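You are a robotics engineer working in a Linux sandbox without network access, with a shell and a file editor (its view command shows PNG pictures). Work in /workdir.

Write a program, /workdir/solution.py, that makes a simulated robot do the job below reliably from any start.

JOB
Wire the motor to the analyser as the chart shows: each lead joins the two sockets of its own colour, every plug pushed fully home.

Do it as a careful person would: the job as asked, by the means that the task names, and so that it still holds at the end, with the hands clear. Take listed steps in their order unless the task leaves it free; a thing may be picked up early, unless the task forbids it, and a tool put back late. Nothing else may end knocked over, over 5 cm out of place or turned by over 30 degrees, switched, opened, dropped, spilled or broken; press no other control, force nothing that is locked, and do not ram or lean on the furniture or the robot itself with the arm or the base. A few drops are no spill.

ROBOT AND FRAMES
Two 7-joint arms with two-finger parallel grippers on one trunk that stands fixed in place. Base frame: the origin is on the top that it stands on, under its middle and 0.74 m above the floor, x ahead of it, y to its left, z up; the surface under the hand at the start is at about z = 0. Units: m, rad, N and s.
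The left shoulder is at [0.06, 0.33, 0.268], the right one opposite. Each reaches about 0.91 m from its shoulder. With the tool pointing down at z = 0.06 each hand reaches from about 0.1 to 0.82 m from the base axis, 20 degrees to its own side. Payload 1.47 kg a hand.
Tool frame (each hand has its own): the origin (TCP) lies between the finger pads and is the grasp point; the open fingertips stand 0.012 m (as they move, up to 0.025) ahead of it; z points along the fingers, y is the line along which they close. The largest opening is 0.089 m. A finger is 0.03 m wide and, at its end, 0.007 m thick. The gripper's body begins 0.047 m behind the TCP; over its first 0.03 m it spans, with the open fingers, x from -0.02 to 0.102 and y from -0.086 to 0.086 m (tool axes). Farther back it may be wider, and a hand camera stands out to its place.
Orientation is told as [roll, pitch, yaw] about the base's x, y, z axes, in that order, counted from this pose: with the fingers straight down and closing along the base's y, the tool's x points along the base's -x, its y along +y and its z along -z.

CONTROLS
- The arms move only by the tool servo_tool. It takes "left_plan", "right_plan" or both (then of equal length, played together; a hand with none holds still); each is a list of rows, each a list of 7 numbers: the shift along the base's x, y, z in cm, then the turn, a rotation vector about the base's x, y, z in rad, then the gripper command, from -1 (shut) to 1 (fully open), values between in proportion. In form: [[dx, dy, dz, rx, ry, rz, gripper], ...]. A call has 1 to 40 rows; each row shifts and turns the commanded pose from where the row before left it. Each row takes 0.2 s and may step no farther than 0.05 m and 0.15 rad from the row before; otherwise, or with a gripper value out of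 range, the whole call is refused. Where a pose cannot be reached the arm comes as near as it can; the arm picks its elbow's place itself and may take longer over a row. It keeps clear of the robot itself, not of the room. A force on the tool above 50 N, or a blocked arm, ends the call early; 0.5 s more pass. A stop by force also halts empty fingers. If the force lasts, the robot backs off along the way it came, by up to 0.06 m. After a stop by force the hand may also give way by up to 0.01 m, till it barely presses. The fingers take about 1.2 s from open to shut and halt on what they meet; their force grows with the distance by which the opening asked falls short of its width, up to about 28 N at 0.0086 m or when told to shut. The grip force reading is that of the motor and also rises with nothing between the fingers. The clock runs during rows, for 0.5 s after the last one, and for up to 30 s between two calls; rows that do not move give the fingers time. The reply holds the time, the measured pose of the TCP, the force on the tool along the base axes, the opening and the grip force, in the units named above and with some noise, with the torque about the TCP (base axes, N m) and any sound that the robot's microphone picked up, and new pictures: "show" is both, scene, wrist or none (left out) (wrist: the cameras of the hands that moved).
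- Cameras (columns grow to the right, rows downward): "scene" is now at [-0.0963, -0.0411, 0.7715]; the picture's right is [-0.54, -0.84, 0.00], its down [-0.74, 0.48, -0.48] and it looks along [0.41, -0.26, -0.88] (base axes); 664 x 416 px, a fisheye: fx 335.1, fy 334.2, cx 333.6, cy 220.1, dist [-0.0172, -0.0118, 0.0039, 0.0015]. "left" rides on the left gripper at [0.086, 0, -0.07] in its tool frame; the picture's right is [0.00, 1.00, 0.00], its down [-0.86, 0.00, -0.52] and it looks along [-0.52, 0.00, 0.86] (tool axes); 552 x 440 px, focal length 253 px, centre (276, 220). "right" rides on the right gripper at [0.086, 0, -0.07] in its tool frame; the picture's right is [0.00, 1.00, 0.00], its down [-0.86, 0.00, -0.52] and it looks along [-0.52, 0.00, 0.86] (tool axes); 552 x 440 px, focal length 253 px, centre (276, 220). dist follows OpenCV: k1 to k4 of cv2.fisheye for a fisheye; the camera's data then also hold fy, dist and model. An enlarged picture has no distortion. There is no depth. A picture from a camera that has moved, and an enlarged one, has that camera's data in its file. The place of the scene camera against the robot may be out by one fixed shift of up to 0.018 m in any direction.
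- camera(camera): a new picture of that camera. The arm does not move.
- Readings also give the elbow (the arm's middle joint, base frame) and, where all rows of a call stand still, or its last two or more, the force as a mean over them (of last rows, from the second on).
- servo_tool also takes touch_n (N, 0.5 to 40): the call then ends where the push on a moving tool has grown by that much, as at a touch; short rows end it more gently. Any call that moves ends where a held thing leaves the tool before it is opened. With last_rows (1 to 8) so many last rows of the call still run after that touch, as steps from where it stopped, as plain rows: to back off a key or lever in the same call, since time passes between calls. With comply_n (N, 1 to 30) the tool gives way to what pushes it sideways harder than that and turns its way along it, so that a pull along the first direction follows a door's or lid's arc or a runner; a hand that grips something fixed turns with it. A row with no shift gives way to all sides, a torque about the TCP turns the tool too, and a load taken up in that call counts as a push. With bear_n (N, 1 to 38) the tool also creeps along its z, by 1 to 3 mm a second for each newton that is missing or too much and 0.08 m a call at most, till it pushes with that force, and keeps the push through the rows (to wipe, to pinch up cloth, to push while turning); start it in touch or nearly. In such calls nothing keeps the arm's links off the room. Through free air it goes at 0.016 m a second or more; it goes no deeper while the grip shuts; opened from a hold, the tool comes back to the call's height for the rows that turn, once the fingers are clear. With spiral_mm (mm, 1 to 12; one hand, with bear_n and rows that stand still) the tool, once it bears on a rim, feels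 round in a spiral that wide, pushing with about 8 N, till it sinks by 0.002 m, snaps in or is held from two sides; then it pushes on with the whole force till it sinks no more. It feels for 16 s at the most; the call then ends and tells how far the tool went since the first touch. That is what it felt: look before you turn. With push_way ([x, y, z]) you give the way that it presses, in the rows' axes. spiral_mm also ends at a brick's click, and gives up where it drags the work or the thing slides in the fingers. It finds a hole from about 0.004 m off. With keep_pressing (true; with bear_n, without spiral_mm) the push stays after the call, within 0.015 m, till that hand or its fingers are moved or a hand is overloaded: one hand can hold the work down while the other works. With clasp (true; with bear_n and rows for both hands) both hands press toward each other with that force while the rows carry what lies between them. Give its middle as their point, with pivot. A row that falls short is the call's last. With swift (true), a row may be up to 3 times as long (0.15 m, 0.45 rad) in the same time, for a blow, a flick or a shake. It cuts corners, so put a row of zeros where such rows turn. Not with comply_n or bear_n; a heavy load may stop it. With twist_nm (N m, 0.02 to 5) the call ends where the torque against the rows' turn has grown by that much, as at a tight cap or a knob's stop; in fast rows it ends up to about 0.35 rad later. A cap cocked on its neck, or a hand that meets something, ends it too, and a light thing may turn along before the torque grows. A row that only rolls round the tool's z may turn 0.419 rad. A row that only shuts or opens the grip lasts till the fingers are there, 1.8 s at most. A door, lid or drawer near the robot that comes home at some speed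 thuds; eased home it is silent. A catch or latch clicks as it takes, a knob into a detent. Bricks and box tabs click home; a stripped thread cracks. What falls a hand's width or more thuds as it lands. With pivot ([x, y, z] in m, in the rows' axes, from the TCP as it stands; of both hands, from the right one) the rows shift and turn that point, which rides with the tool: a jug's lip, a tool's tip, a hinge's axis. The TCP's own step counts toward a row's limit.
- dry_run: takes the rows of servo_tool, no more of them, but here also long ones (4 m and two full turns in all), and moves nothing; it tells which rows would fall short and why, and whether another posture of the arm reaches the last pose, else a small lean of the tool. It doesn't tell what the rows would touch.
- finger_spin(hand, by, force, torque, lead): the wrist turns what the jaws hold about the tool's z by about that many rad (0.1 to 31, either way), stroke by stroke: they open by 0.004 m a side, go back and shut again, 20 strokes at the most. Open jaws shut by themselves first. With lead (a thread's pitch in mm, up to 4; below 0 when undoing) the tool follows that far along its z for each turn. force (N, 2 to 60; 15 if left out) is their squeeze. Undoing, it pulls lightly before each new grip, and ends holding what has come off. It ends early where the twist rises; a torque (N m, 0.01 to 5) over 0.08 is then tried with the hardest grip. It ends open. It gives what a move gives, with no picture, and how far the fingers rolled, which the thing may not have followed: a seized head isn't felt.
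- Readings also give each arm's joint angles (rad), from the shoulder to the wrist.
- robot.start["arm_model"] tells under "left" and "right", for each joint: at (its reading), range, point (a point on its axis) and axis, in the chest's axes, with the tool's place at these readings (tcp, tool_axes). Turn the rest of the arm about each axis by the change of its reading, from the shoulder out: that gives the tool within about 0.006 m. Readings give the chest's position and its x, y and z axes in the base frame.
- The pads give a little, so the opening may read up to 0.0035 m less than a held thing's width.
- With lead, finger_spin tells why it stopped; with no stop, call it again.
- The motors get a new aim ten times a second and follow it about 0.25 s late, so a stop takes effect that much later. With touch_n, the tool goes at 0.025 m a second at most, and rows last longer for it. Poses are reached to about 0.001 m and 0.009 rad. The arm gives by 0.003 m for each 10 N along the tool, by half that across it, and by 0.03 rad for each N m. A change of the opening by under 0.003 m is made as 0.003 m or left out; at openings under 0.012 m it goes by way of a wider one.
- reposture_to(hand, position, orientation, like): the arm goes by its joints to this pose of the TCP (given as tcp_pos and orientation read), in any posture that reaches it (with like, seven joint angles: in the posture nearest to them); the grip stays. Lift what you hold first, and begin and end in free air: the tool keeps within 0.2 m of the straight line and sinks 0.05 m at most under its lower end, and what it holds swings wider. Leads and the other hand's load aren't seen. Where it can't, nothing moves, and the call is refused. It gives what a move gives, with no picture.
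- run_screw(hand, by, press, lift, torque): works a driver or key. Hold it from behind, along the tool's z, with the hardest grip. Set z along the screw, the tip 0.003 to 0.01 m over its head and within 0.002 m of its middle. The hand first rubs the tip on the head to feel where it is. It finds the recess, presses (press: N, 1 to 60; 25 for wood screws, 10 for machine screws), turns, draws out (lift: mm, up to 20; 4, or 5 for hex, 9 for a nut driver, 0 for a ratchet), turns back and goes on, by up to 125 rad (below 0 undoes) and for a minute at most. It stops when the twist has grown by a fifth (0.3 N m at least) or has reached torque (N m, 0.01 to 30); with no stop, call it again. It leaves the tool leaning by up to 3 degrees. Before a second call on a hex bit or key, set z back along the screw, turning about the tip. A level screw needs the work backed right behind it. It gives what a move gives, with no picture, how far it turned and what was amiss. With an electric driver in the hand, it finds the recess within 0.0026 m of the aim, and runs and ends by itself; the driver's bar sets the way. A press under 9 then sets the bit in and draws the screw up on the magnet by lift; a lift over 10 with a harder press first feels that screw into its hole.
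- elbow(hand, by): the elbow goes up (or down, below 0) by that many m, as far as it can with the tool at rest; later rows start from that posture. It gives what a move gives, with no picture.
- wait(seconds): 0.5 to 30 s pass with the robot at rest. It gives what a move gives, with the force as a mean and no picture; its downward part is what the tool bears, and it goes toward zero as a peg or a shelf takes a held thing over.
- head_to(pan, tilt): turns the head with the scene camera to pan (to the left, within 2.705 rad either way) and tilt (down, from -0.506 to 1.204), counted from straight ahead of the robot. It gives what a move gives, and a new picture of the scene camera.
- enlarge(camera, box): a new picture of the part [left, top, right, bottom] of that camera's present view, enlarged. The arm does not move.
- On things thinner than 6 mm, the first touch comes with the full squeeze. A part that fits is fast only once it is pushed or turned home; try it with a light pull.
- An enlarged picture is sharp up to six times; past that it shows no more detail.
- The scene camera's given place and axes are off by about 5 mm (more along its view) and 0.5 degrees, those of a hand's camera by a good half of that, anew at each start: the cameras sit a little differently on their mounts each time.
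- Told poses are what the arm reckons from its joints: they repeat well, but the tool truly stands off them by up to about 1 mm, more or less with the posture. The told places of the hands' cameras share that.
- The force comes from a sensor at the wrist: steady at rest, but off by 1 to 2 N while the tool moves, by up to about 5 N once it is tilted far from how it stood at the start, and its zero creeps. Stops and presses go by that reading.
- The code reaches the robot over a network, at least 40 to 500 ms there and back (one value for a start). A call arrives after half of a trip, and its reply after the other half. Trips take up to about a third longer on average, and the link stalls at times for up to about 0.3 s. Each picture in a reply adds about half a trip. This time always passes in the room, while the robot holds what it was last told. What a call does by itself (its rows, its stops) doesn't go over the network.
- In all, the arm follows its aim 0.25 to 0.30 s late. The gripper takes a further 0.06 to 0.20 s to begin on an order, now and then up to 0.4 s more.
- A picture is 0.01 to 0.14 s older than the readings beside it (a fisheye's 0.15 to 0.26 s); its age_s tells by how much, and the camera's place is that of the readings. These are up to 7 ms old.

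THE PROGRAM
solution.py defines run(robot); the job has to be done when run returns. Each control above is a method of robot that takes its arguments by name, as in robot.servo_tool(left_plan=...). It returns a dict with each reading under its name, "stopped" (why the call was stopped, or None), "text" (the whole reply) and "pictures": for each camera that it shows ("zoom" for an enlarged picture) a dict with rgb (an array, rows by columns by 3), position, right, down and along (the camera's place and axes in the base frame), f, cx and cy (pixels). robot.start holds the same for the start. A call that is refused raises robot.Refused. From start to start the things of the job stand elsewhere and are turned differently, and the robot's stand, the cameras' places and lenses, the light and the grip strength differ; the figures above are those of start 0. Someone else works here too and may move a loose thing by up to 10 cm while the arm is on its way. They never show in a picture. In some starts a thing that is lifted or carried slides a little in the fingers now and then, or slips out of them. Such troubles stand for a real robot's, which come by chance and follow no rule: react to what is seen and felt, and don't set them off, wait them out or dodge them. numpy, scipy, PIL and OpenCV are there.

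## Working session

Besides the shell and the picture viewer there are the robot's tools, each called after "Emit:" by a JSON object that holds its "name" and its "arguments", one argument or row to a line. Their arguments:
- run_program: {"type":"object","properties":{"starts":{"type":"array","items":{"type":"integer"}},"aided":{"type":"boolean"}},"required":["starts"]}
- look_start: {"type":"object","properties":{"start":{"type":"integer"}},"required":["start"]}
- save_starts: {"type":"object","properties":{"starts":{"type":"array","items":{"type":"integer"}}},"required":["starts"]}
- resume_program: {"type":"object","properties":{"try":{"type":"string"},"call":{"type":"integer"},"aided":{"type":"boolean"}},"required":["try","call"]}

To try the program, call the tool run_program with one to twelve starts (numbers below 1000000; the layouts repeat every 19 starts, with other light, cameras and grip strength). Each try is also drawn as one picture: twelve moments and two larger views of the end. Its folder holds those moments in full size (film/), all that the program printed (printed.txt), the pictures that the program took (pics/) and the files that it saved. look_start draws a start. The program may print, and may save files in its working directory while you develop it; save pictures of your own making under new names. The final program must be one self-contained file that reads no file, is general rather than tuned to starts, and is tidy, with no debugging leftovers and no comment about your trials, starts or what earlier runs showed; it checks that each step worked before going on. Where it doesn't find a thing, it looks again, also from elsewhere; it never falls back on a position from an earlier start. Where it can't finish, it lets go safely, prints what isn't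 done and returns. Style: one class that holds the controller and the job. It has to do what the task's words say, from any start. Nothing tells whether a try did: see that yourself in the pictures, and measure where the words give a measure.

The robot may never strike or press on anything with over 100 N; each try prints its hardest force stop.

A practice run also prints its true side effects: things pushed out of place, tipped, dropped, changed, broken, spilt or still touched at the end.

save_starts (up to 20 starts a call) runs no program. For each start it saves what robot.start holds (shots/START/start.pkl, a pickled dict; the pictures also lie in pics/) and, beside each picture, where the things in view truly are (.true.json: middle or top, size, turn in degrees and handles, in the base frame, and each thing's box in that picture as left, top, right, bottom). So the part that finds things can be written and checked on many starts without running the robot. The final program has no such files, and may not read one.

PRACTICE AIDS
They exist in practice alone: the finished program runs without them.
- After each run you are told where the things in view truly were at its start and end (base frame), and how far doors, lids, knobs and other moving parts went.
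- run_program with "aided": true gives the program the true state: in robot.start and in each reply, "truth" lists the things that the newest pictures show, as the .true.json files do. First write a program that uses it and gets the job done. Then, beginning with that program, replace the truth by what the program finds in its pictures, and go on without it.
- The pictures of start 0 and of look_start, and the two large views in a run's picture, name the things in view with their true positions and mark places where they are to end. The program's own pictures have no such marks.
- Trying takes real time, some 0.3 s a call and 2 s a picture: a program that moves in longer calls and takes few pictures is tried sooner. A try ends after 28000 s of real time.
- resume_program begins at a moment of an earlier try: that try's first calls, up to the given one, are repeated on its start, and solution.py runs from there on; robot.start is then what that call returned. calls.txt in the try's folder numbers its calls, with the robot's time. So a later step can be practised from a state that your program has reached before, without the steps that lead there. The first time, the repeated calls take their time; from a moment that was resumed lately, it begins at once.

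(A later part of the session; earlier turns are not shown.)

```bash
cd /workdir/dev; ls; wc -l parts/*.py; cat parts/00_head.py parts/05_things.py parts/10_geometry.py parts/20_class.py parts/30_arm.py
```

```text
__pycache__
data.py
devrun.py
ed.py
job.py
kin.py
kin0.py
lib0.py
lib1.py
off.py
parts
vis0.py
   56 parts/00_head.py
   44 parts/05_things.py
   94 parts/10_geometry.py
   25 parts/12_views.py
  214 parts/14_vision.py
   66 parts/16_plugs.py
   30 parts/20_class.py
  217 parts/30_arm.py
   33 parts/40_look.py
  111 parts/45_survey.py
  133 parts/50_find.py
  185 parts/55_plan.py
  172 parts/60_handle.py
   92 parts/70_job.py
 1472 total
"""Wires the motor to the analyser: every lead into the two sockets of its colour."""
from itertools import islice, permutations
from types import SimpleNamespace

import cv2
import numpy as np
from scipy.spatial.transform import Rotation

HANDS = ("left", "right")
UP = np.array([0.0, 0.0, 1.0])
STILL = np.zeros(6)

# How hard the arm holds the tool against a push from below and from the side (N/m).
STIFFNESS, SIDE_STIFFNESS = 2700, 8000

# The arm at zero angles, from its shoulder.
MIRROR = {"left": -1.0, "right": 1.0}
ELBOW = np.array([0.0525, 0.0, 0.293])
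WRIST = np.array([-0.025, 0.0, 0.6355])
TCP = np.array([-0.101, 0.0, 0.8823])
JOINT_POINTS = np.array([[0, 0, 0], [0, 0, 0], [0, 0, 0], ELBOW, WRIST, WRIST, TCP])
TOOL_AT_ZERO = np.diag([-1.0, -1.0, 1.0])
TOOL_DOWN = np.diag([-1.0, 1.0, -1.0])
PARKED = np.array([0.5, -0.2, -0.45, 1.7, -0.1, 1.65, -1.5])

# Balls that fill the links (link, x, y, z, radius) and the gripper's body (tool x, y, z, radius).
LINK_BALLS = np.array([
    [0, 0, 0, -0.245, 0.065], [0, 0, 0, -0.19, 0.052], [0, 0, 0, -0.14, 0.052],
    [1, 0, 0, -0.08, 0.054], [1, 0, 0, 0, 0.056], [1, 0, 0.05, 0, 0.052],
    [2, 0, 0.09, 0, 0.055], [2, 0, 0.09, 0.06, 0.052], [2, 0, 0.085, 0.125, 0.055],
    [2, 0, 0.01, 0.135, 0.054], [2, 0, 0, 0.19, 0.05],
    [3, 0.015, 0, 0.24, 0.052], [3, 0.0525, 0, 0.293, 0.054],
    [4, 0.0525, -0.075, 0.293, 0.052], [4, 0.015, -0.075, 0.345, 0.05],
    [4, -0.025, -0.07, 0.395, 0.052], [4, -0.025, -0.01, 0.41, 0.048],
    [5, -0.025, 0, 0.47, 0.044], [5, -0.025, -0.01, 0.52, 0.046],
    [5, -0.025, -0.045, 0.575, 0.04], [5, -0.025, -0.055, 0.6355, 0.044],
    [6, -0.025, 0, 0.6355, 0.046], [6, -0.101, 0, 0.62, 0.046],
    [6, -0.09, 0, 0.665, 0.048], [6, -0.101, 0, 0.71, 0.043]])
HAND_BALLS = np.array([
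    [0, 0.018, -0.135, 0.039], [0, -0.018, -0.135, 0.039], [0, 0.022, -0.1, 0.036], [0, -0.022, -0.1, 0.036],
    [0, 0.024, -0.068, 0.033], [0, -0.024, -0.068, 0.033], [0, 0.05, -0.165, 0.012], [0, -0.05, -0.165, 0.012],
    [-0.046, 0, -0.095, 0.018], [-0.046, 0, -0.11, 0.018], [0.093, 0, -0.082, 0.021], [0.06, 0, -0.105, 0.014],
    [0, 0.055, -0.045, 0.014], [0, -0.055, -0.045, 0.014], [0, 0.03, -0.028, 0.016], [0, -0.03, -0.028, 0.016]])
BULK = np.vstack([HAND_BALLS, [0, 0, -0.18, 0.055], [0, 0, -0.26, 0.065]])
BALL_LINK = np.r_[LINK_BALLS[:, 0].astype(int), np.full(len(HAND_BALLS), 7)]
BALL_RADIUS = np.r_[LINK_BALLS[:, 4], HAND_BALLS[:, 3]]
BALL_MARGIN = np.where(BALL_LINK < 7, 0.02, 0.006)
SELF_PAIRS = np.nonzero((BALL_LINK[:, None] <= 2) & (BALL_LINK[None, :] >= 5))

# The gripper: the middles of the pads' round tip corners, and balls that fill a finger (y from its pad).
FULL_WIDTH = 0.0888
PAD_CORNERS = np.array([[-0.011, 0.0, 0.021], [0.011, 0.0, 0.021]])
FINGER_BALLS = np.array([[x, 0.0045, z, 0.0045] for x in (-0.011, 0, 0.011) for z in (0.021, 0.012, 0.002, -0.01)]
                        + [[0, 0.008, z, 0.009] for z in (0.003, -0.008)])
CAMERA_PLACE = np.array([0.086, 0.0, -0.07])

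# The camera post between the arms, and the height below which cords may arch.
POST_BOXES = [((-0.05, -0.05, 0), (0.045, 0.05, 0.05)), ((-0.1, -0.035, 0.05), (0.068, 0.035, 0.115)),
              ((-0.16, -0.035, 0.1), (0.02, 0.035, 0.9))]
CORD_HEIGHT = 0.16

# The rig, from the middle of its foot: x away from the row of sockets, y toward the motor.
FACE = 0.044
ROW = -0.037
ROUND_SOCKETS = {"motor": (0.125, 0.095, 0.065), "analyser": (-0.064, -0.094, -0.124)}
FLAT_SOCKETS = {"motor": 0.0325, "analyser": -0.032}
RIG_BOXES = [((-0.072, -0.155, 0), (0.072, 0.155, 0.008)), ((-0.063, -0.146, 0), (0.06, 0.146, FACE)),
             ((0.005, 0.05, 0), (0.06, 0.15, 0.053))]

# The chart: half its width, the length of its board, and how far that leans back.
CHART_HALF, CHART_LENGTH, CHART_LEAN = 0.21, 0.283, 0.36

# Hue of each paint in degrees: where it starts, is sure, stops being sure and ends.
HUES = {"blue": (190, 203, 240, 255), "yellow": (37, 43, 64, 74), "orange": (4, 10, 33, 39),
        "gold": (15, 28, 62, 80), "green": (85, 105, 170, 185)}
PHASES = ("blue", "yellow", "orange")

LEADS = ("black", "blue", "orange", "yellow")
PIN = {"black": 0.009, "blue": 0.014, "yellow": 0.014, "orange": 0.014}

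# Places round the rig, in its axes, at which a lost plug is looked for.
HIDING_PLACES = np.array([(-0.1, 0.1, 0), (-0.1, -0.1, 0), (0.05, 0.2, 0), (0.05, -0.2, 0), (0.08, 0, 0),
                          (-0.15, 0.3, 0), (-0.15, -0.3, 0)])

# How far edges are looked for, step by step, from a rough and from a good guess.
ROUGH = (0.008, 0.006, 0.005, 0.004, 0.003, 0.002, 0.0012)
NEAR = (0.004, 0.003, 0.002, 0.0012, 0.0008)

# How far a plug may have slid along itself in the fingers.
SLIDES = (0, -0.006, 0.006)

# Angles between the fingers and the pin, for putting a plug in and for moving it to a better place.
# Below zero, the hand is turned half round.
SLANTS = np.radians([35, 43, 28])
ANY_SLANT = np.radians([90, -90, 70, -110, 110, -70, 50, -130])
AMPLE = 0.006
HANGING_HEIGHT = 0.3

MOST_SETBACKS = 9


def unit(v):
    v = np.asarray(v, float)
    return v / np.maximum(np.linalg.norm(v, axis=-1, keepdims=True), 1e-12)


def about(axis, angle):
    """Rotation matrices about the x, y or z axis (0, 1, 2), for any array of angles."""
    angle = np.asarray(angle, float)
    out = np.zeros(angle.shape + (3, 3))
    i, j = (axis + 1) % 3, (axis + 2) % 3
    out[..., axis, axis] = 1
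    out[..., i, i] = out[..., j, j] = np.cos(angle)
    out[..., j, i] = np.sin(angle)
    out[..., i, j] = -out[..., j, i]
    return out


def apply(R, v):
    return (R @ np.asarray(v, float)[..., None])[..., 0]


def turned(vector):
    return Rotation.from_rotvec(vector).as_matrix()


def turn_between(a, b):
    return Rotation.from_matrix(b @ a.T).as_rotvec()


def joined(outer, inner):
    """The pose `inner`, given in the axes of the pose `outer`, in those that `outer` is given in."""
    return outer[0] + outer[1] @ inner[0], outer[1] @ inner[1]


def inverse(pose):
    return -pose[1].T @ pose[0], pose[1].T


def raised(pose, height):
    return pose[0] + height * UP, pose[1]


def wrapped(angle):
    return (angle + np.pi) % (2 * np.pi) - np.pi


def heading(v):
    return np.arctan2(v[1], v[0])


def tool_axes(yaw, lean):
    """Fingers leaning toward the camera's side, which faces the robot at yaw 0."""
    return about(2, yaw) @ about(1, lean) @ TOOL_DOWN


def nearest_hands(point):
    return HANDS if point[1] > 0 else HANDS[::-1]


def best_of(plans):
    """The first plan with ample room, else the roomiest one that has any."""
    best = None
    for plan in plans:
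        if plan.room > (best.room + 0.002 if best else 0):
            best = plan
            if best.room > AMPLE:
                break
    return best


def box(low, high, origin=(0, 0, 0), axes=np.eye(3)):
    low, high = np.array(low, float), np.array(high, float)
    return origin + axes @ (low + high) / 2, axes, (high - low) / 2


def box_gap(points, boxes):
    """Signed distance from each point to the nearest box."""
    gap = np.full(points.shape[:-1], np.inf)
    for centre, axes, half in boxes:
        out = np.abs((points - centre) @ axes) - half
        gap = np.minimum(gap, np.sqrt((np.maximum(out, 0) ** 2).sum(-1)) + np.minimum(out.max(-1), 0))
    return gap


def steps(poses, shift, turn):
    """The straight way through the poses in short steps, without the first pose."""
    out = []
    for (p0, R0), (p1, R1) in zip(poses, poses[1:]):
        w = turn_between(R0, R1)
        n = int(np.ceil(max(np.linalg.norm(p1 - p0) / shift, np.linalg.norm(w) / turn, 1e-6)))
        out += [(p0 + (p1 - p0) * t, turned(w * t) @ R0) for t in np.arange(1, n + 1) / n]
    return out


class Wiring:
    def __init__(self, robot):
        self.robot = robot
        self.troubles = (RuntimeError, ValueError, cv2.error, robot.Refused)
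        self.now = robot.start
        model = robot.start["arm_model"]
        self.shoulder = {h: np.add(robot.start["chest position"], model[h]["point"][0]) for h in HANDS}
        self.limits = {h: np.array(model[h]["range"]) for h in HANDS}
        self.opening = {h: FULL_WIDTH for h in HANDS}
        self.snapped = False
        self.trail = None
        self.mount_error = {camera: np.zeros(6) for camera in (*HANDS, "scene")}
        self.last_view = {camera: self.as_view(camera, robot.start["pictures"][camera]) for camera in HANDS}
        self.room = [box(low, high) for low, high in POST_BOXES]
        self.rig = None
        self.sockets = {}
        self.plugged = []
        self.loose = {}
        self.shown_by = {}
        self.setbacks = dict.fromkeys(LEADS, 0)
        self.tried = []
        self.table = self.bench = None

    def open_sockets(self, lead):
        return [(lead, block) for block in ROUND_SOCKETS if (lead, block) not in self.plugged]

    def socket_pose(self, name, rig=None):
        origin, axes = rig or self.rig
        return origin + axes @ (ROW, self.sockets[name], FACE), axes

    # ------------------------------------------------------------------ arm model

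    def frames(self, hand, q):
        q = np.asarray(q, float)
        R = np.broadcast_to(np.eye(3), q.shape[:-1] + (3, 3))
        t = np.broadcast_to(self.shoulder[hand], q.shape[:-1] + (3,))
        Rs, ts = [R], [t]
        for i, point in enumerate(JOINT_POINTS):
            after = R @ (about(1, q[..., i]) if i % 2 else about(2, MIRROR[hand] * q[..., i]))
            t = t + (R - after) @ point
            R = after
            Rs.append(R)
            ts.append(t)
        return np.stack(Rs, -3), np.stack(ts, -2)

    def forward(self, hand, q):
        R, t = self.frames(hand, q)
        return R[..., 7, :, :] @ TCP + t[..., 7, :], R[..., 7, :, :] @ TOOL_AT_ZERO

    def balls(self, hand, q):
        R, t = self.frames(hand, q)
        local = np.vstack([LINK_BALLS[:, 1:4] * [1, MIRROR[hand], 1], TCP + HAND_BALLS[:, :3] @ TOOL_AT_ZERO])
        return apply(R[..., BALL_LINK, :, :], local) + t[..., BALL_LINK, :]

    def postures(self, hand, p, R, step=0.06):
        """All sets of joint angles that reach a pose, sampled along the last joint."""
        s = MIRROR[hand]
        low, high = self.limits[hand].T
        q7 = np.tile(np.arange(low[6], high[6], step), 4)
        branch, flip = np.repeat([[1, -1, 1, -1], [1, 1, -1, -1]], len(q7) // 4, axis=1)
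        R6 = R @ TOOL_AT_ZERO @ about(2, -s * q7)
        reach = p + R6 @ (WRIST - TCP) - self.shoulder[hand]
        fore = WRIST - ELBOW
        a, b = np.linalg.norm(ELBOW), np.linalg.norm(fore)
        with np.errstate(invalid="ignore", divide="ignore"):
            q4 = np.arccos(((reach ** 2).sum(1) - a * a - b * b) / (2 * a * b))
            q4 += np.arctan2(ELBOW[0], ELBOW[2]) - np.arctan2(fore[0], fore[2])
            R4 = about(1, q4)
            u0, u = unit(ELBOW + R4 @ fore), unit(reach)
            cos = (R4[:, :, 2] * u0).sum(1)
            n0 = unit(R4[:, :, 2] - cos[:, None] * u0)
            along = (R6[:, :, 1] * u).sum(1)
            across = unit(R6[:, :, 1] - along[:, None] * u)
            c = -cos * along / np.sqrt((1 - cos ** 2) * (1 - along ** 2))
            n = c[:, None] * across + (branch * np.sqrt(1 - c * c))[:, None] * np.cross(u, across)
        R3 = np.stack([u, n, np.cross(u, n)], -1) @ np.stack([u0, n0, np.cross(u0, n0)], -2)
        rest = np.swapaxes(R3 @ R4, 1, 2) @ R6
        q = np.column_stack([
            s * np.arctan2(flip * R3[:, 1, 2], flip * R3[:, 0, 2]), flip * np.arccos(np.clip(R3[:, 2, 2], -1, 1)),
            s * np.arctan2(flip * R3[:, 2, 1], -flip * R3[:, 2, 0]), q4,
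            s * np.arctan2(-rest[:, 0, 1], rest[:, 1, 1]), np.arctan2(-rest[:, 2, 0], rest[:, 2, 2]), q7])
        return q[((q > low) & (q < high)).all(1)]

    def follow(self, hand, q, p, R):
        """The least joint motion from the postures q to a near pose, as the robot's servo makes it."""
        for _ in range(2):
            Rs, ts = self.frames(hand, q)
            tcp = Rs[..., 7, :, :] @ TCP + ts[..., 7, :]
            axes = np.stack([Rs[..., i, :, 1] if i % 2 else MIRROR[hand] * Rs[..., i, :, 2] for i in range(7)], -2)
            points = apply(Rs[..., :7, :, :], JOINT_POINTS) + ts[..., :7, :]
            Jt = np.concatenate([np.cross(axes, tcp[..., None, :] - points), axes], -1)
            D = R @ np.swapaxes(Rs[..., 7, :, :] @ TOOL_AT_ZERO, -1, -2)
            turn = (D - np.swapaxes(D, -1, -2))[..., [2, 0, 1], [1, 2, 0]] / 2
            miss = np.concatenate([p - tcp, turn], -1)[..., None]
            q = q + (Jt @ np.linalg.solve(np.swapaxes(Jt, -1, -2) @ Jt + 1e-5 * np.eye(6), miss))[..., 0]
        return q

    def standing_plugs(self):
        return [box((-0.007, -0.008, 0), (0.007, 0.008, 0.036), *self.socket_pose(socket)) for socket in self.plugged]

    def obstacles(self):
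        rig = [box(low, high, *self.rig) for low, high in RIG_BOXES] if self.rig else []
        return self.room + rig + self.standing_plugs()

    def clearance(self, hand, q, floor=0.0):
        """Room to spare in postures q (m): to the world, the other arm, the arm itself and the joints' ends."""
        balls = self.balls(hand, q)
        moving = BALL_LINK >= 2
        centres, reach = balls[..., moving, :], (BALL_RADIUS + BALL_MARGIN)[moving]
        other = HANDS[hand == "left"]
        others = self.balls(other, self.joints(other))
        apart = (centres ** 2).sum(-1)[..., None] - 2 * centres @ others.T + (others ** 2).sum(-1)
        gap = np.minimum(box_gap(centres, self.obstacles()), (np.sqrt(apart) - BALL_RADIUS - 0.02).min(-1))
        gap = np.minimum(gap, centres[..., 2] - floor * (BALL_LINK[moving] >= 5))
        i, j = SELF_PAIRS
        own = np.linalg.norm(balls[..., i, :] - balls[..., j, :], axis=-1) - BALL_RADIUS[i] - BALL_RADIUS[j] - 0.01
        low, high = self.limits[hand].T
        ends = 0.15 * (np.minimum(q - low, high - q).min(-1) - 0.04)
        return np.minimum(np.minimum((gap - reach).min(-1), own.min(-1)), ends)

    def trace(self, hand, q, poses):
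        """Plays a way of the tool from the postures q. Gives the postures at its end and the least clearance."""
        q = np.array(q, float, ndmin=2)
        least = self.clearance(hand, q)
        for p, R in steps(poses, 0.035, 0.2):
            live = np.flatnonzero(least > -0.03)
            if not len(live):
                break
            after = self.follow(hand, q[live], p, R)
            smooth = 0.2 * (0.55 - np.abs(after - q[live]).max(-1))
            least[live] = np.minimum(least[live], np.minimum(smooth, self.clearance(hand, after)))
            q[live] = after
        return q, least

    def free_air(self, hand, q):
        """Clearance of an empty hand that has to stay above the cords."""
        p, R = self.forward(hand, q)
        tips = p + 0.005 * R[..., 2]
        fingers = np.minimum(box_gap(tips, self.obstacles()) - 0.045, tips[..., 2] - 0.02 - CORD_HEIGHT)
        return np.minimum(self.clearance(hand, q, CORD_HEIGHT - 0.02), fingers)

    def route(self, hand, start, goal):
        """Postures to pass on a free way by the joints, or None."""
        t = np.linspace(0, 1, 16)[:, None, None]
        need = min(0.005, *(self.free_air(hand, np.array([start, goal])) - 0.004))
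        if self.free_air(hand, start + 0.5 * np.r_[t, t + 1] * (goal - start)).min() >= need:
            return [goal]
        rng = np.random.default_rng(0)
        for spread in (0.25, 0.5, 0.9):
            share = rng.uniform(0, 0.7, (80, 1))
            vias = (1 - share) * (start + goal) / 2 + share * PARKED + rng.normal(0, spread, (80, 7))
            vias = vias[self.free_air(hand, vias) > 0.015]
            for end in (start, goal):
                vias = vias[self.free_air(hand, end + t * (vias - end)).min(0) >= need]
            if len(vias):
                length = np.abs(vias - start).max(1) + np.abs(vias - goal).max(1)
                return [vias[length.argmin()], goal]
        return None

    # ------------------------------------------------------------------ moving

    def joints(self, hand):
        return np.array(self.now[hand + "_joint angles"])

    def pose(self, hand):
        turn = Rotation.from_euler("xyz", self.now[hand + "_orientation"]).as_matrix()
        return np.array(self.now[hand + "_tcp_pos"]), turn @ TOOL_DOWN

    def force(self, hand):
        return np.array(self.now[hand + "_ft_force"])

    def width(self, hand):
        return self.now[hand + "_width"]

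    def play(self, hand, rows, **options):
        """Runs rows of shift (m) and turn. Returns why they were stopped, if they were."""
        grip = float(np.clip(2 * self.opening[hand] / FULL_WIDTH - 1, -1, 1))
        rows = [[float(x) for x in (*np.multiply(row[:3], 100), *row[3:], grip)] for row in rows]
        for first in range(0, len(rows), 40):
            self.now = self.robot.servo_tool(**{hand + "_plan": rows[first:first + 40]}, **options)
            self.snapped |= "snap" in self.now["text"]
            if self.now["stopped"]:
                break
        return self.now["stopped"]

    def glide(self, hand, *poses, pace=0.03, touch=None):
        """Moves the tool through the poses if its way is free. Tells whether it met something, when it feels."""
        poses = [self.pose(hand), *poses]
        at_start = self.clearance(hand, self.joints(hand))
        if self.trace(hand, self.joints(hand), poses)[1][0] < min(-0.005, at_start - 0.002):
            raise RuntimeError("the arm's way is not free")
        way = poses[:1] + steps(poses, pace, min(0.14, 8 * pace))
        rows = [np.r_[p1 - p0, turn_between(R0, R1)] for (p0, R0), (p1, R1) in zip(way, way[1:])]
        stopped = self.play(hand, rows, **({"touch_n": touch} if touch else {}))
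        if stopped and touch and "as much as was asked" in stopped:
            return True
        if stopped:
            raise RuntimeError(stopped)
        if np.linalg.norm(self.pose(hand)[0] - poses[-1][0]) > 0.015:
            raise RuntimeError("the arm fell short")
        return False

    def shift(self, hand, by, **options):
        p, R = self.pose(hand)
        return self.glide(hand, (p + by, R), **options)

    def set_opening(self, hand, width):
        self.opening[hand] = width
        self.play(hand, [STILL] * 2)

    def travel(self, hand, goal):
        """Takes the empty hand to a posture through free air."""
        way = self.route(hand, self.joints(hand), goal)
        if way is None:
            raise RuntimeError("no free way for the arm")
        for end in way:
            start = self.joints(hand)
            t = np.linspace(0, 1, 13)[:, None]
            tips = self.forward(hand, start + t * (end - start))[0]
            bow = np.linalg.norm(tips - tips[0] - t * (tips[-1] - tips[0]), axis=1).max()
            sag = min(tips[0, 2], tips[-1, 2]) - tips[:, 2].min()
            parts = int(np.ceil(np.sqrt(max(bow / 0.15, sag / 0.035, 1e-6))))
            for q in np.linspace(start, end, parts + 1)[1:]:
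                p, R = self.forward(hand, q)
                angles = Rotation.from_matrix(R @ TOOL_DOWN).as_euler("xyz")
                self.now = self.robot.reposture_to(
                    hand=hand, position=p.tolist(), orientation=angles.tolist(), like=q.tolist())
                if self.now["stopped"]:
                    raise RuntimeError(self.now["stopped"])

    def park(self, hand):
        if np.abs(self.joints(hand) - PARKED)[:6].max() > 0.1:
            self.travel(hand, np.r_[PARKED[:6], np.clip(self.joints(hand)[6], -2.6, 2.6)])

    def easiest(self, hand, postures, spare):
        """How good postures are: roomy first, then near to where the arm is."""
        away = np.abs(postures - self.joints(hand))
        return np.minimum(spare, 0.03) - 0.004 * away[:, :6].max(1) - 0.001 * away.sum(1)

    def go_to(self, hand, p, R):
        postures = self.postures(hand, p, R)
        spare = self.free_air(hand, postures)
        if not (spare > 0).any():
            return False
        postures, spare = postures[spare > 0], spare[spare > 0]
        return self.attempt(self.travel, hand, postures[self.easiest(hand, postures, spare).argmax()])
```

```bash
cd /workdir/dev; cat parts/55_plan.py
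```

```text
    # ------------------------------------------------------------------ planning

    def finger_room(self, tool, opening, boxes):
        """Room between the fingers at a pose and the table or boxes."""
        local = np.vstack([(FINGER_BALLS[:, :3] + (0, opening / 2, 0)) * (1, side, 1) for side in (-1, 1)])
        centres = tool[0] + local @ tool[1].T
        return (np.minimum(box_gap(centres, boxes), centres[:, 2]) - np.tile(FINGER_BALLS[:, 3], 2)).min()

    def grip_for(self, lead, plug, slant):
        """How to hold a plug at a slant, from behind with the fingers short of its shoulder; or None."""
        level = plug_axes(plug[1][:, 2])
        roll = heading(level.T @ plug[1][:, 0]) if lead == "black" else 0.0
        on_edge = np.round(roll / (np.pi / 2)) % 2
        axes = level @ about(2, np.clip(wrapped(4 * roll) / 4, -0.3, 0.3))
        width = 0.013 if lead != "black" else 0.012 if on_edge else 0.017
        corners = PAD_CORNERS @ about(1, -abs(slant)).T
        back = corners[1, 2] + 0.0055 if abs(slant) < 1 else corners[:, 2].mean() + 0.013
        turn = axes @ about(2, np.pi * (slant < 0)) @ about(1, -slant)
        others = [box((-0.007, -0.0085, -0.03), (0.007, 0.0085, 0.006), *pose)
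                  for poses in self.loose.values() for pose in poses if np.linalg.norm(pose[0] - plug[0]) > 0.012]
        for spare in (0.016, 0.008):
            for depth in np.arange(0.005 if abs(slant) < 1 else 0.002, -0.0016, -0.0005):
                tool = plug[0] + axes @ (-corners[:, 0].min() - depth, 0, -back), turn
                if min(self.finger_room(pose, width + spare, self.obstacles() + others)
                       for pose in (tool, self.approach(tool)[0])) > 0.0008:
                    held = joined(inverse(tool), (plug[0], axes))
                    return SimpleNamespace(tool=tool, held=(held[0], held[1] @ about(2, on_edge * np.pi / 2)),
                                           roll=on_edge * np.pi / 2, width=width, opening=width + spare)
        return None

    def approach(self, tool):
        """Poses that lead from a grip back to free air."""
        p, R = tool
        near = p + 0.025 * UP - 0.015 * R[:, 2]
        far = near - 0.04 * R[:, 2]
        return [(near, R), (np.r_[far[:2], max(far[2], CORD_HEIGHT + 0.035)], R)]

    def seats(self, socket):
        """Poses that a plug may have in a socket, with the gripper behind the row."""
        p, R = self.socket_pose(socket)
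        swings = (0,) if socket[0] == "black" else (0, 0.3, -0.3, 0.6, -0.6)
        return [(p, R @ about(2, swing) @ np.diag([1, -1, -1])) for swing in swings]

    def hand_room(self, p, R, boxes):
        """Room between boxes and the gripper with its wrist, for arrays of poses."""
        return (box_gap(p[..., None, :] + BULK[:, :3] @ np.swapaxes(R, -1, -2), boxes) - BULK[:, 3]).min(-1)

    def lane(self, tool):
        """Poses that lead from a socket backward and up. Coming in by them, the hand pushes arched cords aside."""
        p, R = over = raised(tool, 0.03)
        tips, upright = p + 0.03 * R[:, 2], turned(0.5 * R[:, 1])
        places = tips + upright @ (p - tips) + np.arange(0.03, 0.125, 0.01)[:, None] * unit(R[:, 0] * (1, 1, 0))
        entry = places[max((self.hand_room(places, upright @ R, self.room) > 0.015).sum() - 1, 0)], upright @ R
        return [over, entry, raised(entry, 0.09)]

    def ways_by(self, tool, middle, end):
        """Ways that lift the tool and take it by a point to an end pose, turning one way round or the other."""
        (p0, R0), (p1, R1) = tool, end
        short = turn_between(R0, R1)
        for turn in [short] + [short - 2 * np.pi * unit(short)] * bool(np.linalg.norm(short) > 2):
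            stops = (p0 + 0.07 * UP, 0), (np.r_[(p0 + middle)[:2] / 2, middle[2]], 0.3), (middle, 0.65), (p1, 1)
            yield [(p, turned(turn * part) @ R0) for p, part in stops]

    def carry_ways(self, tool, end, task):
        """Ways to the back of the row that do not wind the cord round the hand: low ones that turn the
        hand with the cord, then high ones that turn it either way while the cord hangs below it."""
        origin, axes = self.rig
        (x0, y0, _), (x1, y1, _), (_, anchor, _) = (np.array([tool[0], end[0], task.anchor]) - origin) @ axes
        side = np.sign(anchor if task.tied else self.sockets[task.socket])
        straight = y0 + (y1 - y0) * np.clip((ROW - x0) / max(x1 - x0, 0.01), 0.2, 0.8)
        last = max(side * self.sockets[socket] for socket in self.plugged + [task.socket])
        corner = origin + axes @ (ROW, side * max(side * straight, last + 0.1), CORD_HEIGHT)
        for way in self.ways_by(tool, corner, end):
            winding = np.unwrap([wrapped(heading(task.anchor - p) - heading(-R[:, 0]))
                                 for p, R in [tool] + steps(way, 0.02, 0.3)])
            if abs(winding[-1]) < 2.6:
                yield way
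        high = np.r_[(0.75 * task.anchor + 0.25 * tool[0])[:2], HANGING_HEIGHT]
        first, final = heading(-tool[1][:, 0]), heading(-end[1][:, 0])
        short = wrapped(final - first)
        for turn in (short, short - np.copysign(2 * np.pi, short)):
            spin = [(high, tool_axes(first + part * turn, 0)) for part in np.linspace(0, 1, 4)]
            yield [raised(tool, 0.07), *spin, *[(corner, end[1])] * (not task.tied), end]

    def onward(self, hand, postures, tool, grip, task):
        """For postures that hold a plug, the most room on a way to the socket; and the best of those ways."""
        room, best = np.full(len(postures), -1.0), None
        for seat in self.seats(task.socket):
            end = joined(seat, inverse(grip.held))
            if self.finger_room(end, grip.width + 0.003, self.standing_plugs()) < -0.001:
                continue
            lane = self.lane(end)
            for way in self.carry_ways(tool, lane[-1], task):
                spare = self.trace(hand, postures, [tool, *way, *lane[1::-1], end])[1]
                if spare.max() > room.max() + 0.002:
                    room, best = spare, (way + lane[1::-1], seat)
                if room.max() > AMPLE:
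                    return room, best
        return room, best

    def reaches(self, lead, plug, slants):
        """Each way to grip a plug: slant, grip, hand, its postures at the grip and in free air, and their room."""
        for slant in slants:
            grip = None if slant in self.tries_at(lead, plug) else self.grip_for(lead, plug, slant)
            for hand in nearest_hands(plug[0]) if grip else ():
                postures = self.postures(hand, *grip.tool, step=0.12)
                postures = postures[self.clearance(hand, postures) > 0]
                starts, spare = self.trace(hand, postures, [grip.tool, *self.approach(grip.tool)])
                spare = np.minimum(spare, self.free_air(hand, starts))
                if (spare > 0).any():
                    yield slant, grip, hand, postures[spare > 0], starts[spare > 0], spare[spare > 0]

    def stages(self, lead, task, roll):
        """Poses on the free table in which a plug can be gripped from behind, the least strained first."""
        flat = plug_axes(np.array([1.0, 0, 0]), roll)
        places = level_grid((0.28, 0.02, rest_height(plug_parts(lead), flat)), (0.3, 0.48), 0.03).reshape(-1, 3)
        round_it = places[:, None] + np.c_[0.028 * circle(12), np.zeros(12)] * np.array([1, 0.5] * 6)[:, None]
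        free = (box_gap(places, self.obstacles()) > 0.035) & (box_gap(places, [self.table]) < -0.04)
        free &= paint(sample(self.bench, round_it), "green").min(1) > 0.3
        places, yaws = np.repeat(places[free], 16, 0), np.tile(np.arange(16) * np.pi / 8, free.sum())
        axes = about(2, yaws) @ flat
        grip = self.grip_for(lead, (np.array([0.3, 0, 1.0]), flat), SLANTS[0])
        room = self.hand_room(*joined((places, axes), inverse(grip.held)), self.obstacles())
        to_anchor = (task.anchor - places + 0.06 * axes[:, :, 2]) * (1, 1, 0)
        bend = np.arccos(np.clip(-(unit(to_anchor) * axes[:, :, 2]).sum(1), -1, 1))
        span = np.linalg.norm(to_anchor, axis=1)
        strain = np.linalg.norm(places - task.plug[0], axis=1) + 0.04 * np.abs(wrapped(yaws - heading(task.plug[1][:, 2])))
        strain += (0.08 * bend + np.abs(span - 0.16)) * task.tied - 2 * np.minimum(room, 0.04)
        good = np.flatnonzero((room > 0.015) & ((span < 0.21) | (not task.tied)))
        chosen = []
        for k in good[np.argsort(strain[good])]:
            if all(np.linalg.norm(places[k] - places[j]) + 0.1 * abs(wrapped(yaws[k] - yaws[j])) > 0.07 for j in chosen):
                chosen.append(k)
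                yield places[k], axes[k]

    def offer(self, task, hand, slant, starts, room, stage=None):
        k = self.easiest(hand, starts, 3 * room).argmax()
        return SimpleNamespace(**vars(task), hand=hand, slant=slant, start=starts[k], room=room[k], stage=stage)

    def direct_plans(self, lead, task, plug):
        """Plans that take a plug from behind and bring it straight to its socket."""
        for slant, grip, hand, postures, starts, spare in self.reaches(lead, plug, SLANTS):
            yield self.offer(task, hand, slant, starts, np.minimum(spare, self.onward(hand, postures, grip.tool, grip, task)[0]))

    def staging_ways(self, tool, grip, stage):
        """Ways that lay a held plug on the table, each with the poses by which the hand then leaves."""
        down = joined((stage[0], plug_axes(stage[1][:, 2], grip.roll)), inverse(grip.held))
        middle = np.r_[(tool[0] + down[0])[:2] / 2, max(tool[0][2], down[0][2]) + 0.07]
        return [([*way, down], self.approach(down)) for way in self.ways_by(tool, middle, raised(down, 0.07))]

    def staged_plans(self, lead, task):
        """Plans that take a plug by any grip and lay it where it can be taken from behind, even if it swings a little."""
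        options = list(islice(self.reaches(lead, task.plug, ANY_SLANT), 4))
        for stage in islice(self.stages(lead, task, options[0][1].roll), 25) if options else ():
            if all(best_of(self.direct_plans(lead, task, swung(stage, angle))) for angle in (0, -0.3, 0.3)):
                for slant, grip, hand, postures, starts, spare in options:
                    for way, after in self.staging_ways(grip.tool, grip, stage):
                        room = self.trace(hand, postures, [grip.tool, *way, *after])[1]
                        yield self.offer(task, hand, slant, starts, np.minimum(room, spare), stage)

    def tries_at(self, lead, plug):
        """The slants with which a plug has been tried where it lies now."""
        return [slant for name, slant, p in self.tried if name == lead and np.linalg.norm(p - plug[0]) < 0.015]

    def tasks(self, lead):
        """What may be done next with a lead: which plug goes to which socket, and where its cord is held back."""
        def side(plug):
            return (plug[0] - self.rig[0]) @ self.rig[1][:, 1]

        plugs, sockets = self.loose[lead], self.open_sockets(lead)
        socket = sockets[0 if sum(map(side, plugs)) > 0 else -1]
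        tied = [self.socket_pose(other)[0] for other in self.plugged if other[0] == lead]
        anchor = np.mean(tied or [p - 0.1 * R[:, 2] for p, R in plugs], 0)
        return [SimpleNamespace(plug=plug, socket=socket, anchor=anchor, tied=bool(tied))
                for plug in sorted(plugs, key=lambda plug: (len(self.tries_at(lead, plug)), abs(side(plug))))]

    def plan(self, lead):
        """The simplest way to get on with a lead."""
        tasks = self.tasks(lead)
        for plans in [self.direct_plans(lead, task, task.plug) for task in tasks] + [self.staged_plans(lead, task) for task in tasks]:
            plan = best_of(plans)
            if plan:
                return plan
        raise RuntimeError("the %s plug cannot be reached" % lead)
```

```bash
cd /workdir/dev; cat parts/60_handle.py parts/70_job.py
```

```text
    # ------------------------------------------------------------------ handling a plug

    def track(self, hand, lead, guess):
        """Follows a plug from close by."""
        view = self.zoom(hand, guess[0] - 0.01 * guess[1][:, 2], 0.11)
        pose, (share,) = self.measure([view], lead, guess, is_lying(lead, guess))
        if share < 0.5:
            for other, rough in self.loose_plugs([view], lead, guess[0], (0.04, 0.04)):
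                if other > share + 0.05 and np.linalg.norm(rough[0] - guess[0]) < 0.03:
                    pose, share = rough, other
        if share < 0.25:
            raise RuntimeError("the %s plug is lost from sight" % lead)
        return pose

    def settle(self, hand, lead, plug, slant):
        """Sets the open fingers beside a plug, following it if it gives way. Gives the plug's pose and the grip."""
        for _ in range(4):
            plug = self.track(hand, lead, plug)
            p, R = self.pose(hand)
            skew = wrapped(2 * (heading(R[:, 1]) - heading(plug_axes(plug[1][:, 2])[:, 1]))) / 2
            between = abs((plug[0] - p) @ R[:, 2]) < 0.04 and (plug[0] - p) @ R[:, 0] > -0.02
            if between and abs(skew) < 0.45:
                plug = swung(plug, skew)
            grip = self.grip_for(lead, plug, slant)
            if grip is None:
                raise RuntimeError("no room for the fingers at the %s plug" % lead)
            miss = (grip.tool[0] - p) @ plug_axes(plug[1][:, 2])
            if (np.abs(miss) < (0.0015, 0.003, 0.0012)).all() and np.linalg.norm(turn_between(R, grip.tool[1])) < 0.12:
                return plug, grip
            self.glide(hand, raised(grip.tool, 0.003), grip.tool, pace=0.003, touch=7)
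        raise RuntimeError("the fingers do not get beside the %s plug" % lead)

    def shut_on(self, hand, lead, plug, grip):
        """Shuts the fingers on a plug and notes how they hold it."""
        self.set_opening(hand, 0.0)
        grip.width = self.width(hand)
        if not 0.0105 < grip.width < (0.0185 if lead == "black" else 0.0148):
            raise RuntimeError("the fingers have not shut on the %s plug" % lead)
        p, R = joined(inverse(self.pose(hand)), plug)
        grip.roll = np.pi / 2 if lead == "black" and grip.width < 0.0145 else 0.0
        grip.held = p * (1, 0, 1), about(1, pitch_of(R)) @ about(2, grip.roll + np.pi * (R[0, 2] < 0))

    def fetch(self, hand, lead, plug, slant):
        """Comes down from free air and grips a plug."""
        grip = self.grip_for(lead, plug, slant)
        if grip is None:
            raise RuntimeError("no room for the fingers at the %s plug" % lead)
        self.set_opening(hand, grip.opening)
        near, far = self.approach(grip.tool)
        self.glide(hand, far, raised(near, 0.03))
        self.glide(hand, near, pace=0.005, touch=10)
        plug, grip = self.settle(hand, lead, plug, slant)
        self.shut_on(hand, lead, plug, grip)
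        return grip

    def look_in_hand(self, hand, lead, grip, view, slides=(0,)):
        """Measures anew how far the held plug has slid and swung between the pads."""
        tool, free = self.pose(hand), about(1, pitch_of(grip.held[1]))
        found = []
        for slide in slides:
            def held(x):
                turn, pivot = about(1, x[3]), grip.held[0] - 0.018 * free[:, 2]
                return pivot + free @ (x[:3] + (0, 0, slide)) + turn @ (grip.held[0] - pivot), turn @ grip.held[1]

            x, shares = fit(lambda x: [(view, parts, joined(tool, held(x))) for parts in telling_parts(lead)],
                            [0.0005, 0.0015, 0.003, 0.03])
            found.append((shares, held(x)))
        shares, pose = max(found, key=lambda f: sum(f[0]))
        if max(shares) < 0.2:
            raise RuntimeError("the %s plug is not seen in the fingers" % lead)
        grip.held = pose

    def carry(self, hand, grip, way):
        self.trail = [self.pose(hand), *way]
        if self.glide(hand, *way, pace=0.02, touch=12):
            raise RuntimeError("the lead is caught")
        if self.width(hand) < grip.width - 0.002:
            raise RuntimeError("the plug has slipped out of the fingers")

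    def lay_down(self, hand, grip, stage):
        """Carries the held plug to a place on the table."""
        tool = self.pose(hand)
        (*way, down), _ = max(self.staging_ways(tool, grip, stage),
                              key=lambda ways: self.trace(hand, self.joints(hand), [tool, *ways[0], *ways[1]])[1][0])
        self.carry(hand, grip, [*way, raised(down, 0.012)])
        self.glide(hand, raised(down, -0.001), pace=0.002, touch=6)
        self.trail = None

    def look_at_socket(self, hand, grip, socket, rig, first=False):
        """Sees the held plug and its socket in one picture. Gives the rig's pose and the line of sight."""
        view = self.zoom(hand, self.socket_pose(socket, rig)[0] + 0.02 * UP, 0.12)
        self.look_in_hand(hand, socket[0], grip, view, SLIDES if first else (0,))
        marks = rig_parts(), [socket_mark(self.sockets[socket], socket[0])]

        def moved(x):
            return nudged(rig, np.r_[x[:3], 0, 0, x[3]])

        x, (_, share) = fit(lambda x: [(view, some, moved(x)) for some in marks], [0.005, 0.005, 0.002, 0.02],
                            ROUGH if first else NEAR)
        if share < 0.2:
            raise RuntimeError("the %s socket of the %s is not seen" % socket)
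        return moved(x), self.socket_pose(socket, moved(x))[0] - view["position"]

    def enter(self, hand, grip, socket, seat):
        """Feels for the height of the face, aims the pin by sight and sets it into its hole."""
        pin, rig, self.snapped = PIN[socket[0]], self.rig, False
        place = joined(inverse(rig), seat)

        def tool_at(gap, across=0.0):
            return joined(joined(rig, (place[0] + (across, 0, pin + gap), place[1])), inverse(grip.held))

        def tip(tool):
            return joined(tool, grip.held)[0] + pin * joined(tool, grip.held)[1][:, 2]

        if self.glide(hand, tool_at(0.016), pace=0.005, touch=8):
            raise RuntimeError("something lies over the %s socket of the %s" % socket)
        rig, sight = self.look_at_socket(hand, grip, socket, rig, first=True)
        self.glide(hand, tool_at(0.012, -0.01), pace=0.003)
        if not self.glide(hand, tool_at(0.005, -0.01), tool_at(-0.007, -0.01), pace=0.0007, touch=4):
            raise RuntimeError("the pin does not meet the rig")
        touching = self.pose(hand)
        rig = rig[0] + sight * (tip(touching)[2] - FACE - rig[0][2]) / sight[2], rig[1]
        for across in (0, 0.0015, -0.0015, 0.003, -0.003):
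            self.shift(hand, 0.006 * UP, pace=0.003)
            for _ in range(3):
                self.glide(hand, tool_at(0.008, across), tool_at(0.003, across), pace=0.002)
                rig, sight = self.look_at_socket(hand, grip, socket, rig)
                rig = rig[0] + sight * (tip(touching)[2] - FACE - rig[0][2]) / sight[2], rig[1]
                if np.linalg.norm((tip(self.pose(hand)) - tip(tool_at(0, across)))[:2]) < 0.0004:
                    break
            idle = self.force(hand)
            self.shift(hand, -(pin + 0.003) * UP, pace=0.0007, touch=7)
            self.press(hand, idle, 10)
            if (tip(touching) - tip(self.pose(hand)))[2] > pin - 0.0065:
                return idle
        raise RuntimeError("the %s plug does not find its socket" % socket[0])

    def press(self, hand, idle, most):
        """Pushes down, giving way sideways, till a plug snaps in or the push reaches `most`; then eases off."""
        for _ in range(20):
            load = self.force(hand) - idle
            if self.snapped or load[2] > most:
                break
            self.play(hand, [np.r_[np.clip(load[:2] / SIDE_STIFFNESS, -0.0005, 0.0005), -0.0012, 0, 0, 0], STILL, STILL])
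        self.play(hand, [np.r_[0, 0, max(self.force(hand)[2] - idle[2], 0) / STIFFNESS, 0, 0, 0], STILL, STILL])

    def push_home(self, hand, grip, socket, idle):
        """Lets the entered plug right itself, grips it farther from the face and pushes till it snaps in."""
        for deeper, higher in ((0.009, 0.005), (0.004, 0.004)):
            if not self.snapped:
                self.set_opening(hand, grip.width + 0.006)
                self.shift(hand, higher * UP - deeper * unit(self.pose(hand)[1][:, 0] * (1, 1, 0)), pace=0.004)
                self.set_opening(hand, 0.0)
                if abs(self.width(hand) - grip.width) > 0.002:
                    break
                self.press(hand, idle, 30)
        if not self.snapped:
            raise RuntimeError("the %s plug does not go home" % socket[0])
        self.trail = None
        self.set_opening(hand, grip.width + 0.006)

    def withdraw(self, hand):
        """Takes the empty hand back up to free air, by another way if it meets something on the first."""
        p, R = tool = self.pose(hand)
        if self.free_air(hand, self.joints(hand)) < 0:
            ways = [self.lane(tool)] * bool(R[2, 0] < -0.3)
            ways += [self.approach(tool), [raised(tool, max(CORD_HEIGHT + 0.04 - p[2], 0.03))]]
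            ways.sort(key=lambda way: -min(self.trace(hand, self.joints(hand), [tool, *way])[1][0], -0.004))
            if self.glide(hand, *ways[0], pace=0.02, touch=8):
                self.glide(hand, raised(self.pose(hand), -0.01), raised(tool, 0.02), pace=0.01)
                self.glide(hand, ways[1][-1], pace=0.01)

    # ------------------------------------------------------------------ the job

    def take_stock(self):
        """Checks the rig's place and finds the loose plugs in an overview."""
        views = self.overview()
        self.bench = self.see("scene")
        rig, share = self.fit_rig(views, self.rig)
        if share < 0.3:
            rig, share = self.fit_rig(views, self.find_rig(self.bench), ROUGH)
        if np.linalg.norm(rig[0] - self.rig[0]) > 0.003:
            self.rig = rig[0] * (1, 1, 0), about(2, heading(rig[1][:, 0]))
        for lead in LEADS:
            wanted = len(self.open_sockets(lead))
            found = [(share, pose, view) for view in views if wanted
                     for share, pose in self.loose_plugs([view], lead, np.array([0.25, 0, 0]), (0.32, 0.52), wanted)]
            found = distinct(sorted(found, key=lambda f: -f[0]), lambda f: f[1])[:wanted]
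            self.loose[lead], self.shown_by[lead] = [f[1] for f in found], [f[2] for f in found]

    def next_lead(self):
        """The lead to go on with: one that is half done, else one that lies on top. Setbacks put it off."""
        waiting = [lead for lead in LEADS if self.open_sockets(lead) and self.setbacks[lead] < MOST_SETBACKS]
        return min(waiting, default=None,
                   key=lambda lead: (self.setbacks[lead] // 3, len(self.open_sockets(lead)), self.is_covered(lead)))

    def wire(self, lead):
        """Puts one more plug of a lead into its socket, or at least into a better place."""
        view = self.inspect(lead)
        plan = self.plan(lead)
        hand = plan.hand
        self.tried.append((lead, plan.slant, plan.plug[0]))
        self.travel(hand, plan.start)
        plug = self.spot([self.zoom(hand, plan.plug[0], 0.2), view], lead, plan.plug)
        if plug is None or np.linalg.norm(plug[0] - plan.plug[0]) > 0.012:
            raise RuntimeError("the %s plug is not where it was seen" % lead)
        grip = self.fetch(hand, lead, plug, plan.slant)
        if plan.stage:
            self.lay_down(hand, grip, plan.stage)
            self.setbacks[lead] += 1
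            return
        room, best = self.onward(hand, self.joints(hand)[None], self.pose(hand), grip, plan)
        if room[0] < -0.004:
            raise RuntimeError("no way to the socket")
        way, seat = best
        self.carry(hand, grip, way)
        idle = self.enter(hand, grip, plan.socket, seat)
        self.push_home(hand, grip, plan.socket, idle)
        self.plugged.append(plan.socket)

    def put_back(self, hand):
        """Lays a plug that is being carried back where it was taken."""
        trail, self.trail = self.trail, None
        if trail and self.width(hand) > 0.01:
            p, R = self.pose(hand)
            passed = np.argmin([np.linalg.norm(np.r_[there - p, 0.1 * turn_between(R, axes)]) for there, axes in trail])
            if not self.glide(hand, *trail[passed:0:-1], raised(trail[0], 0.01), pace=0.02, touch=12):
                self.glide(hand, trail[0], pace=0.002, touch=6)

    def let_go(self, hand):
        self.set_opening(hand, max(self.width(hand) + 0.008, 0.02))

    def attempt(self, step, *arguments):
        """Runs a step and tells whether it worked."""
        try:
            step(*arguments)
        except self.troubles as trouble:
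            print("setback:", trouble)
            return False
        return True

    def clear_hands(self):
        for hand in HANDS:
            if self.opening[hand] == 0:
                self.attempt(self.put_back, hand)
                self.attempt(self.let_go, hand)
            self.attempt(self.withdraw, hand)

    def run(self):
        if any(self.attempt(self.survey) for _ in range(3)):
            while any(self.attempt(self.take_stock) for _ in range(3)) and self.next_lead():
                lead = self.next_lead()
                self.setbacks[lead] += not self.attempt(self.wire, lead)
                self.clear_hands()
        for hand in HANDS:
            self.attempt(self.park, hand)
        for lead in LEADS:
            for socket in self.open_sockets(lead):
                print("not done: the %s plug in the %s" % socket)


def run(robot):
    Wiring(robot).run()
```

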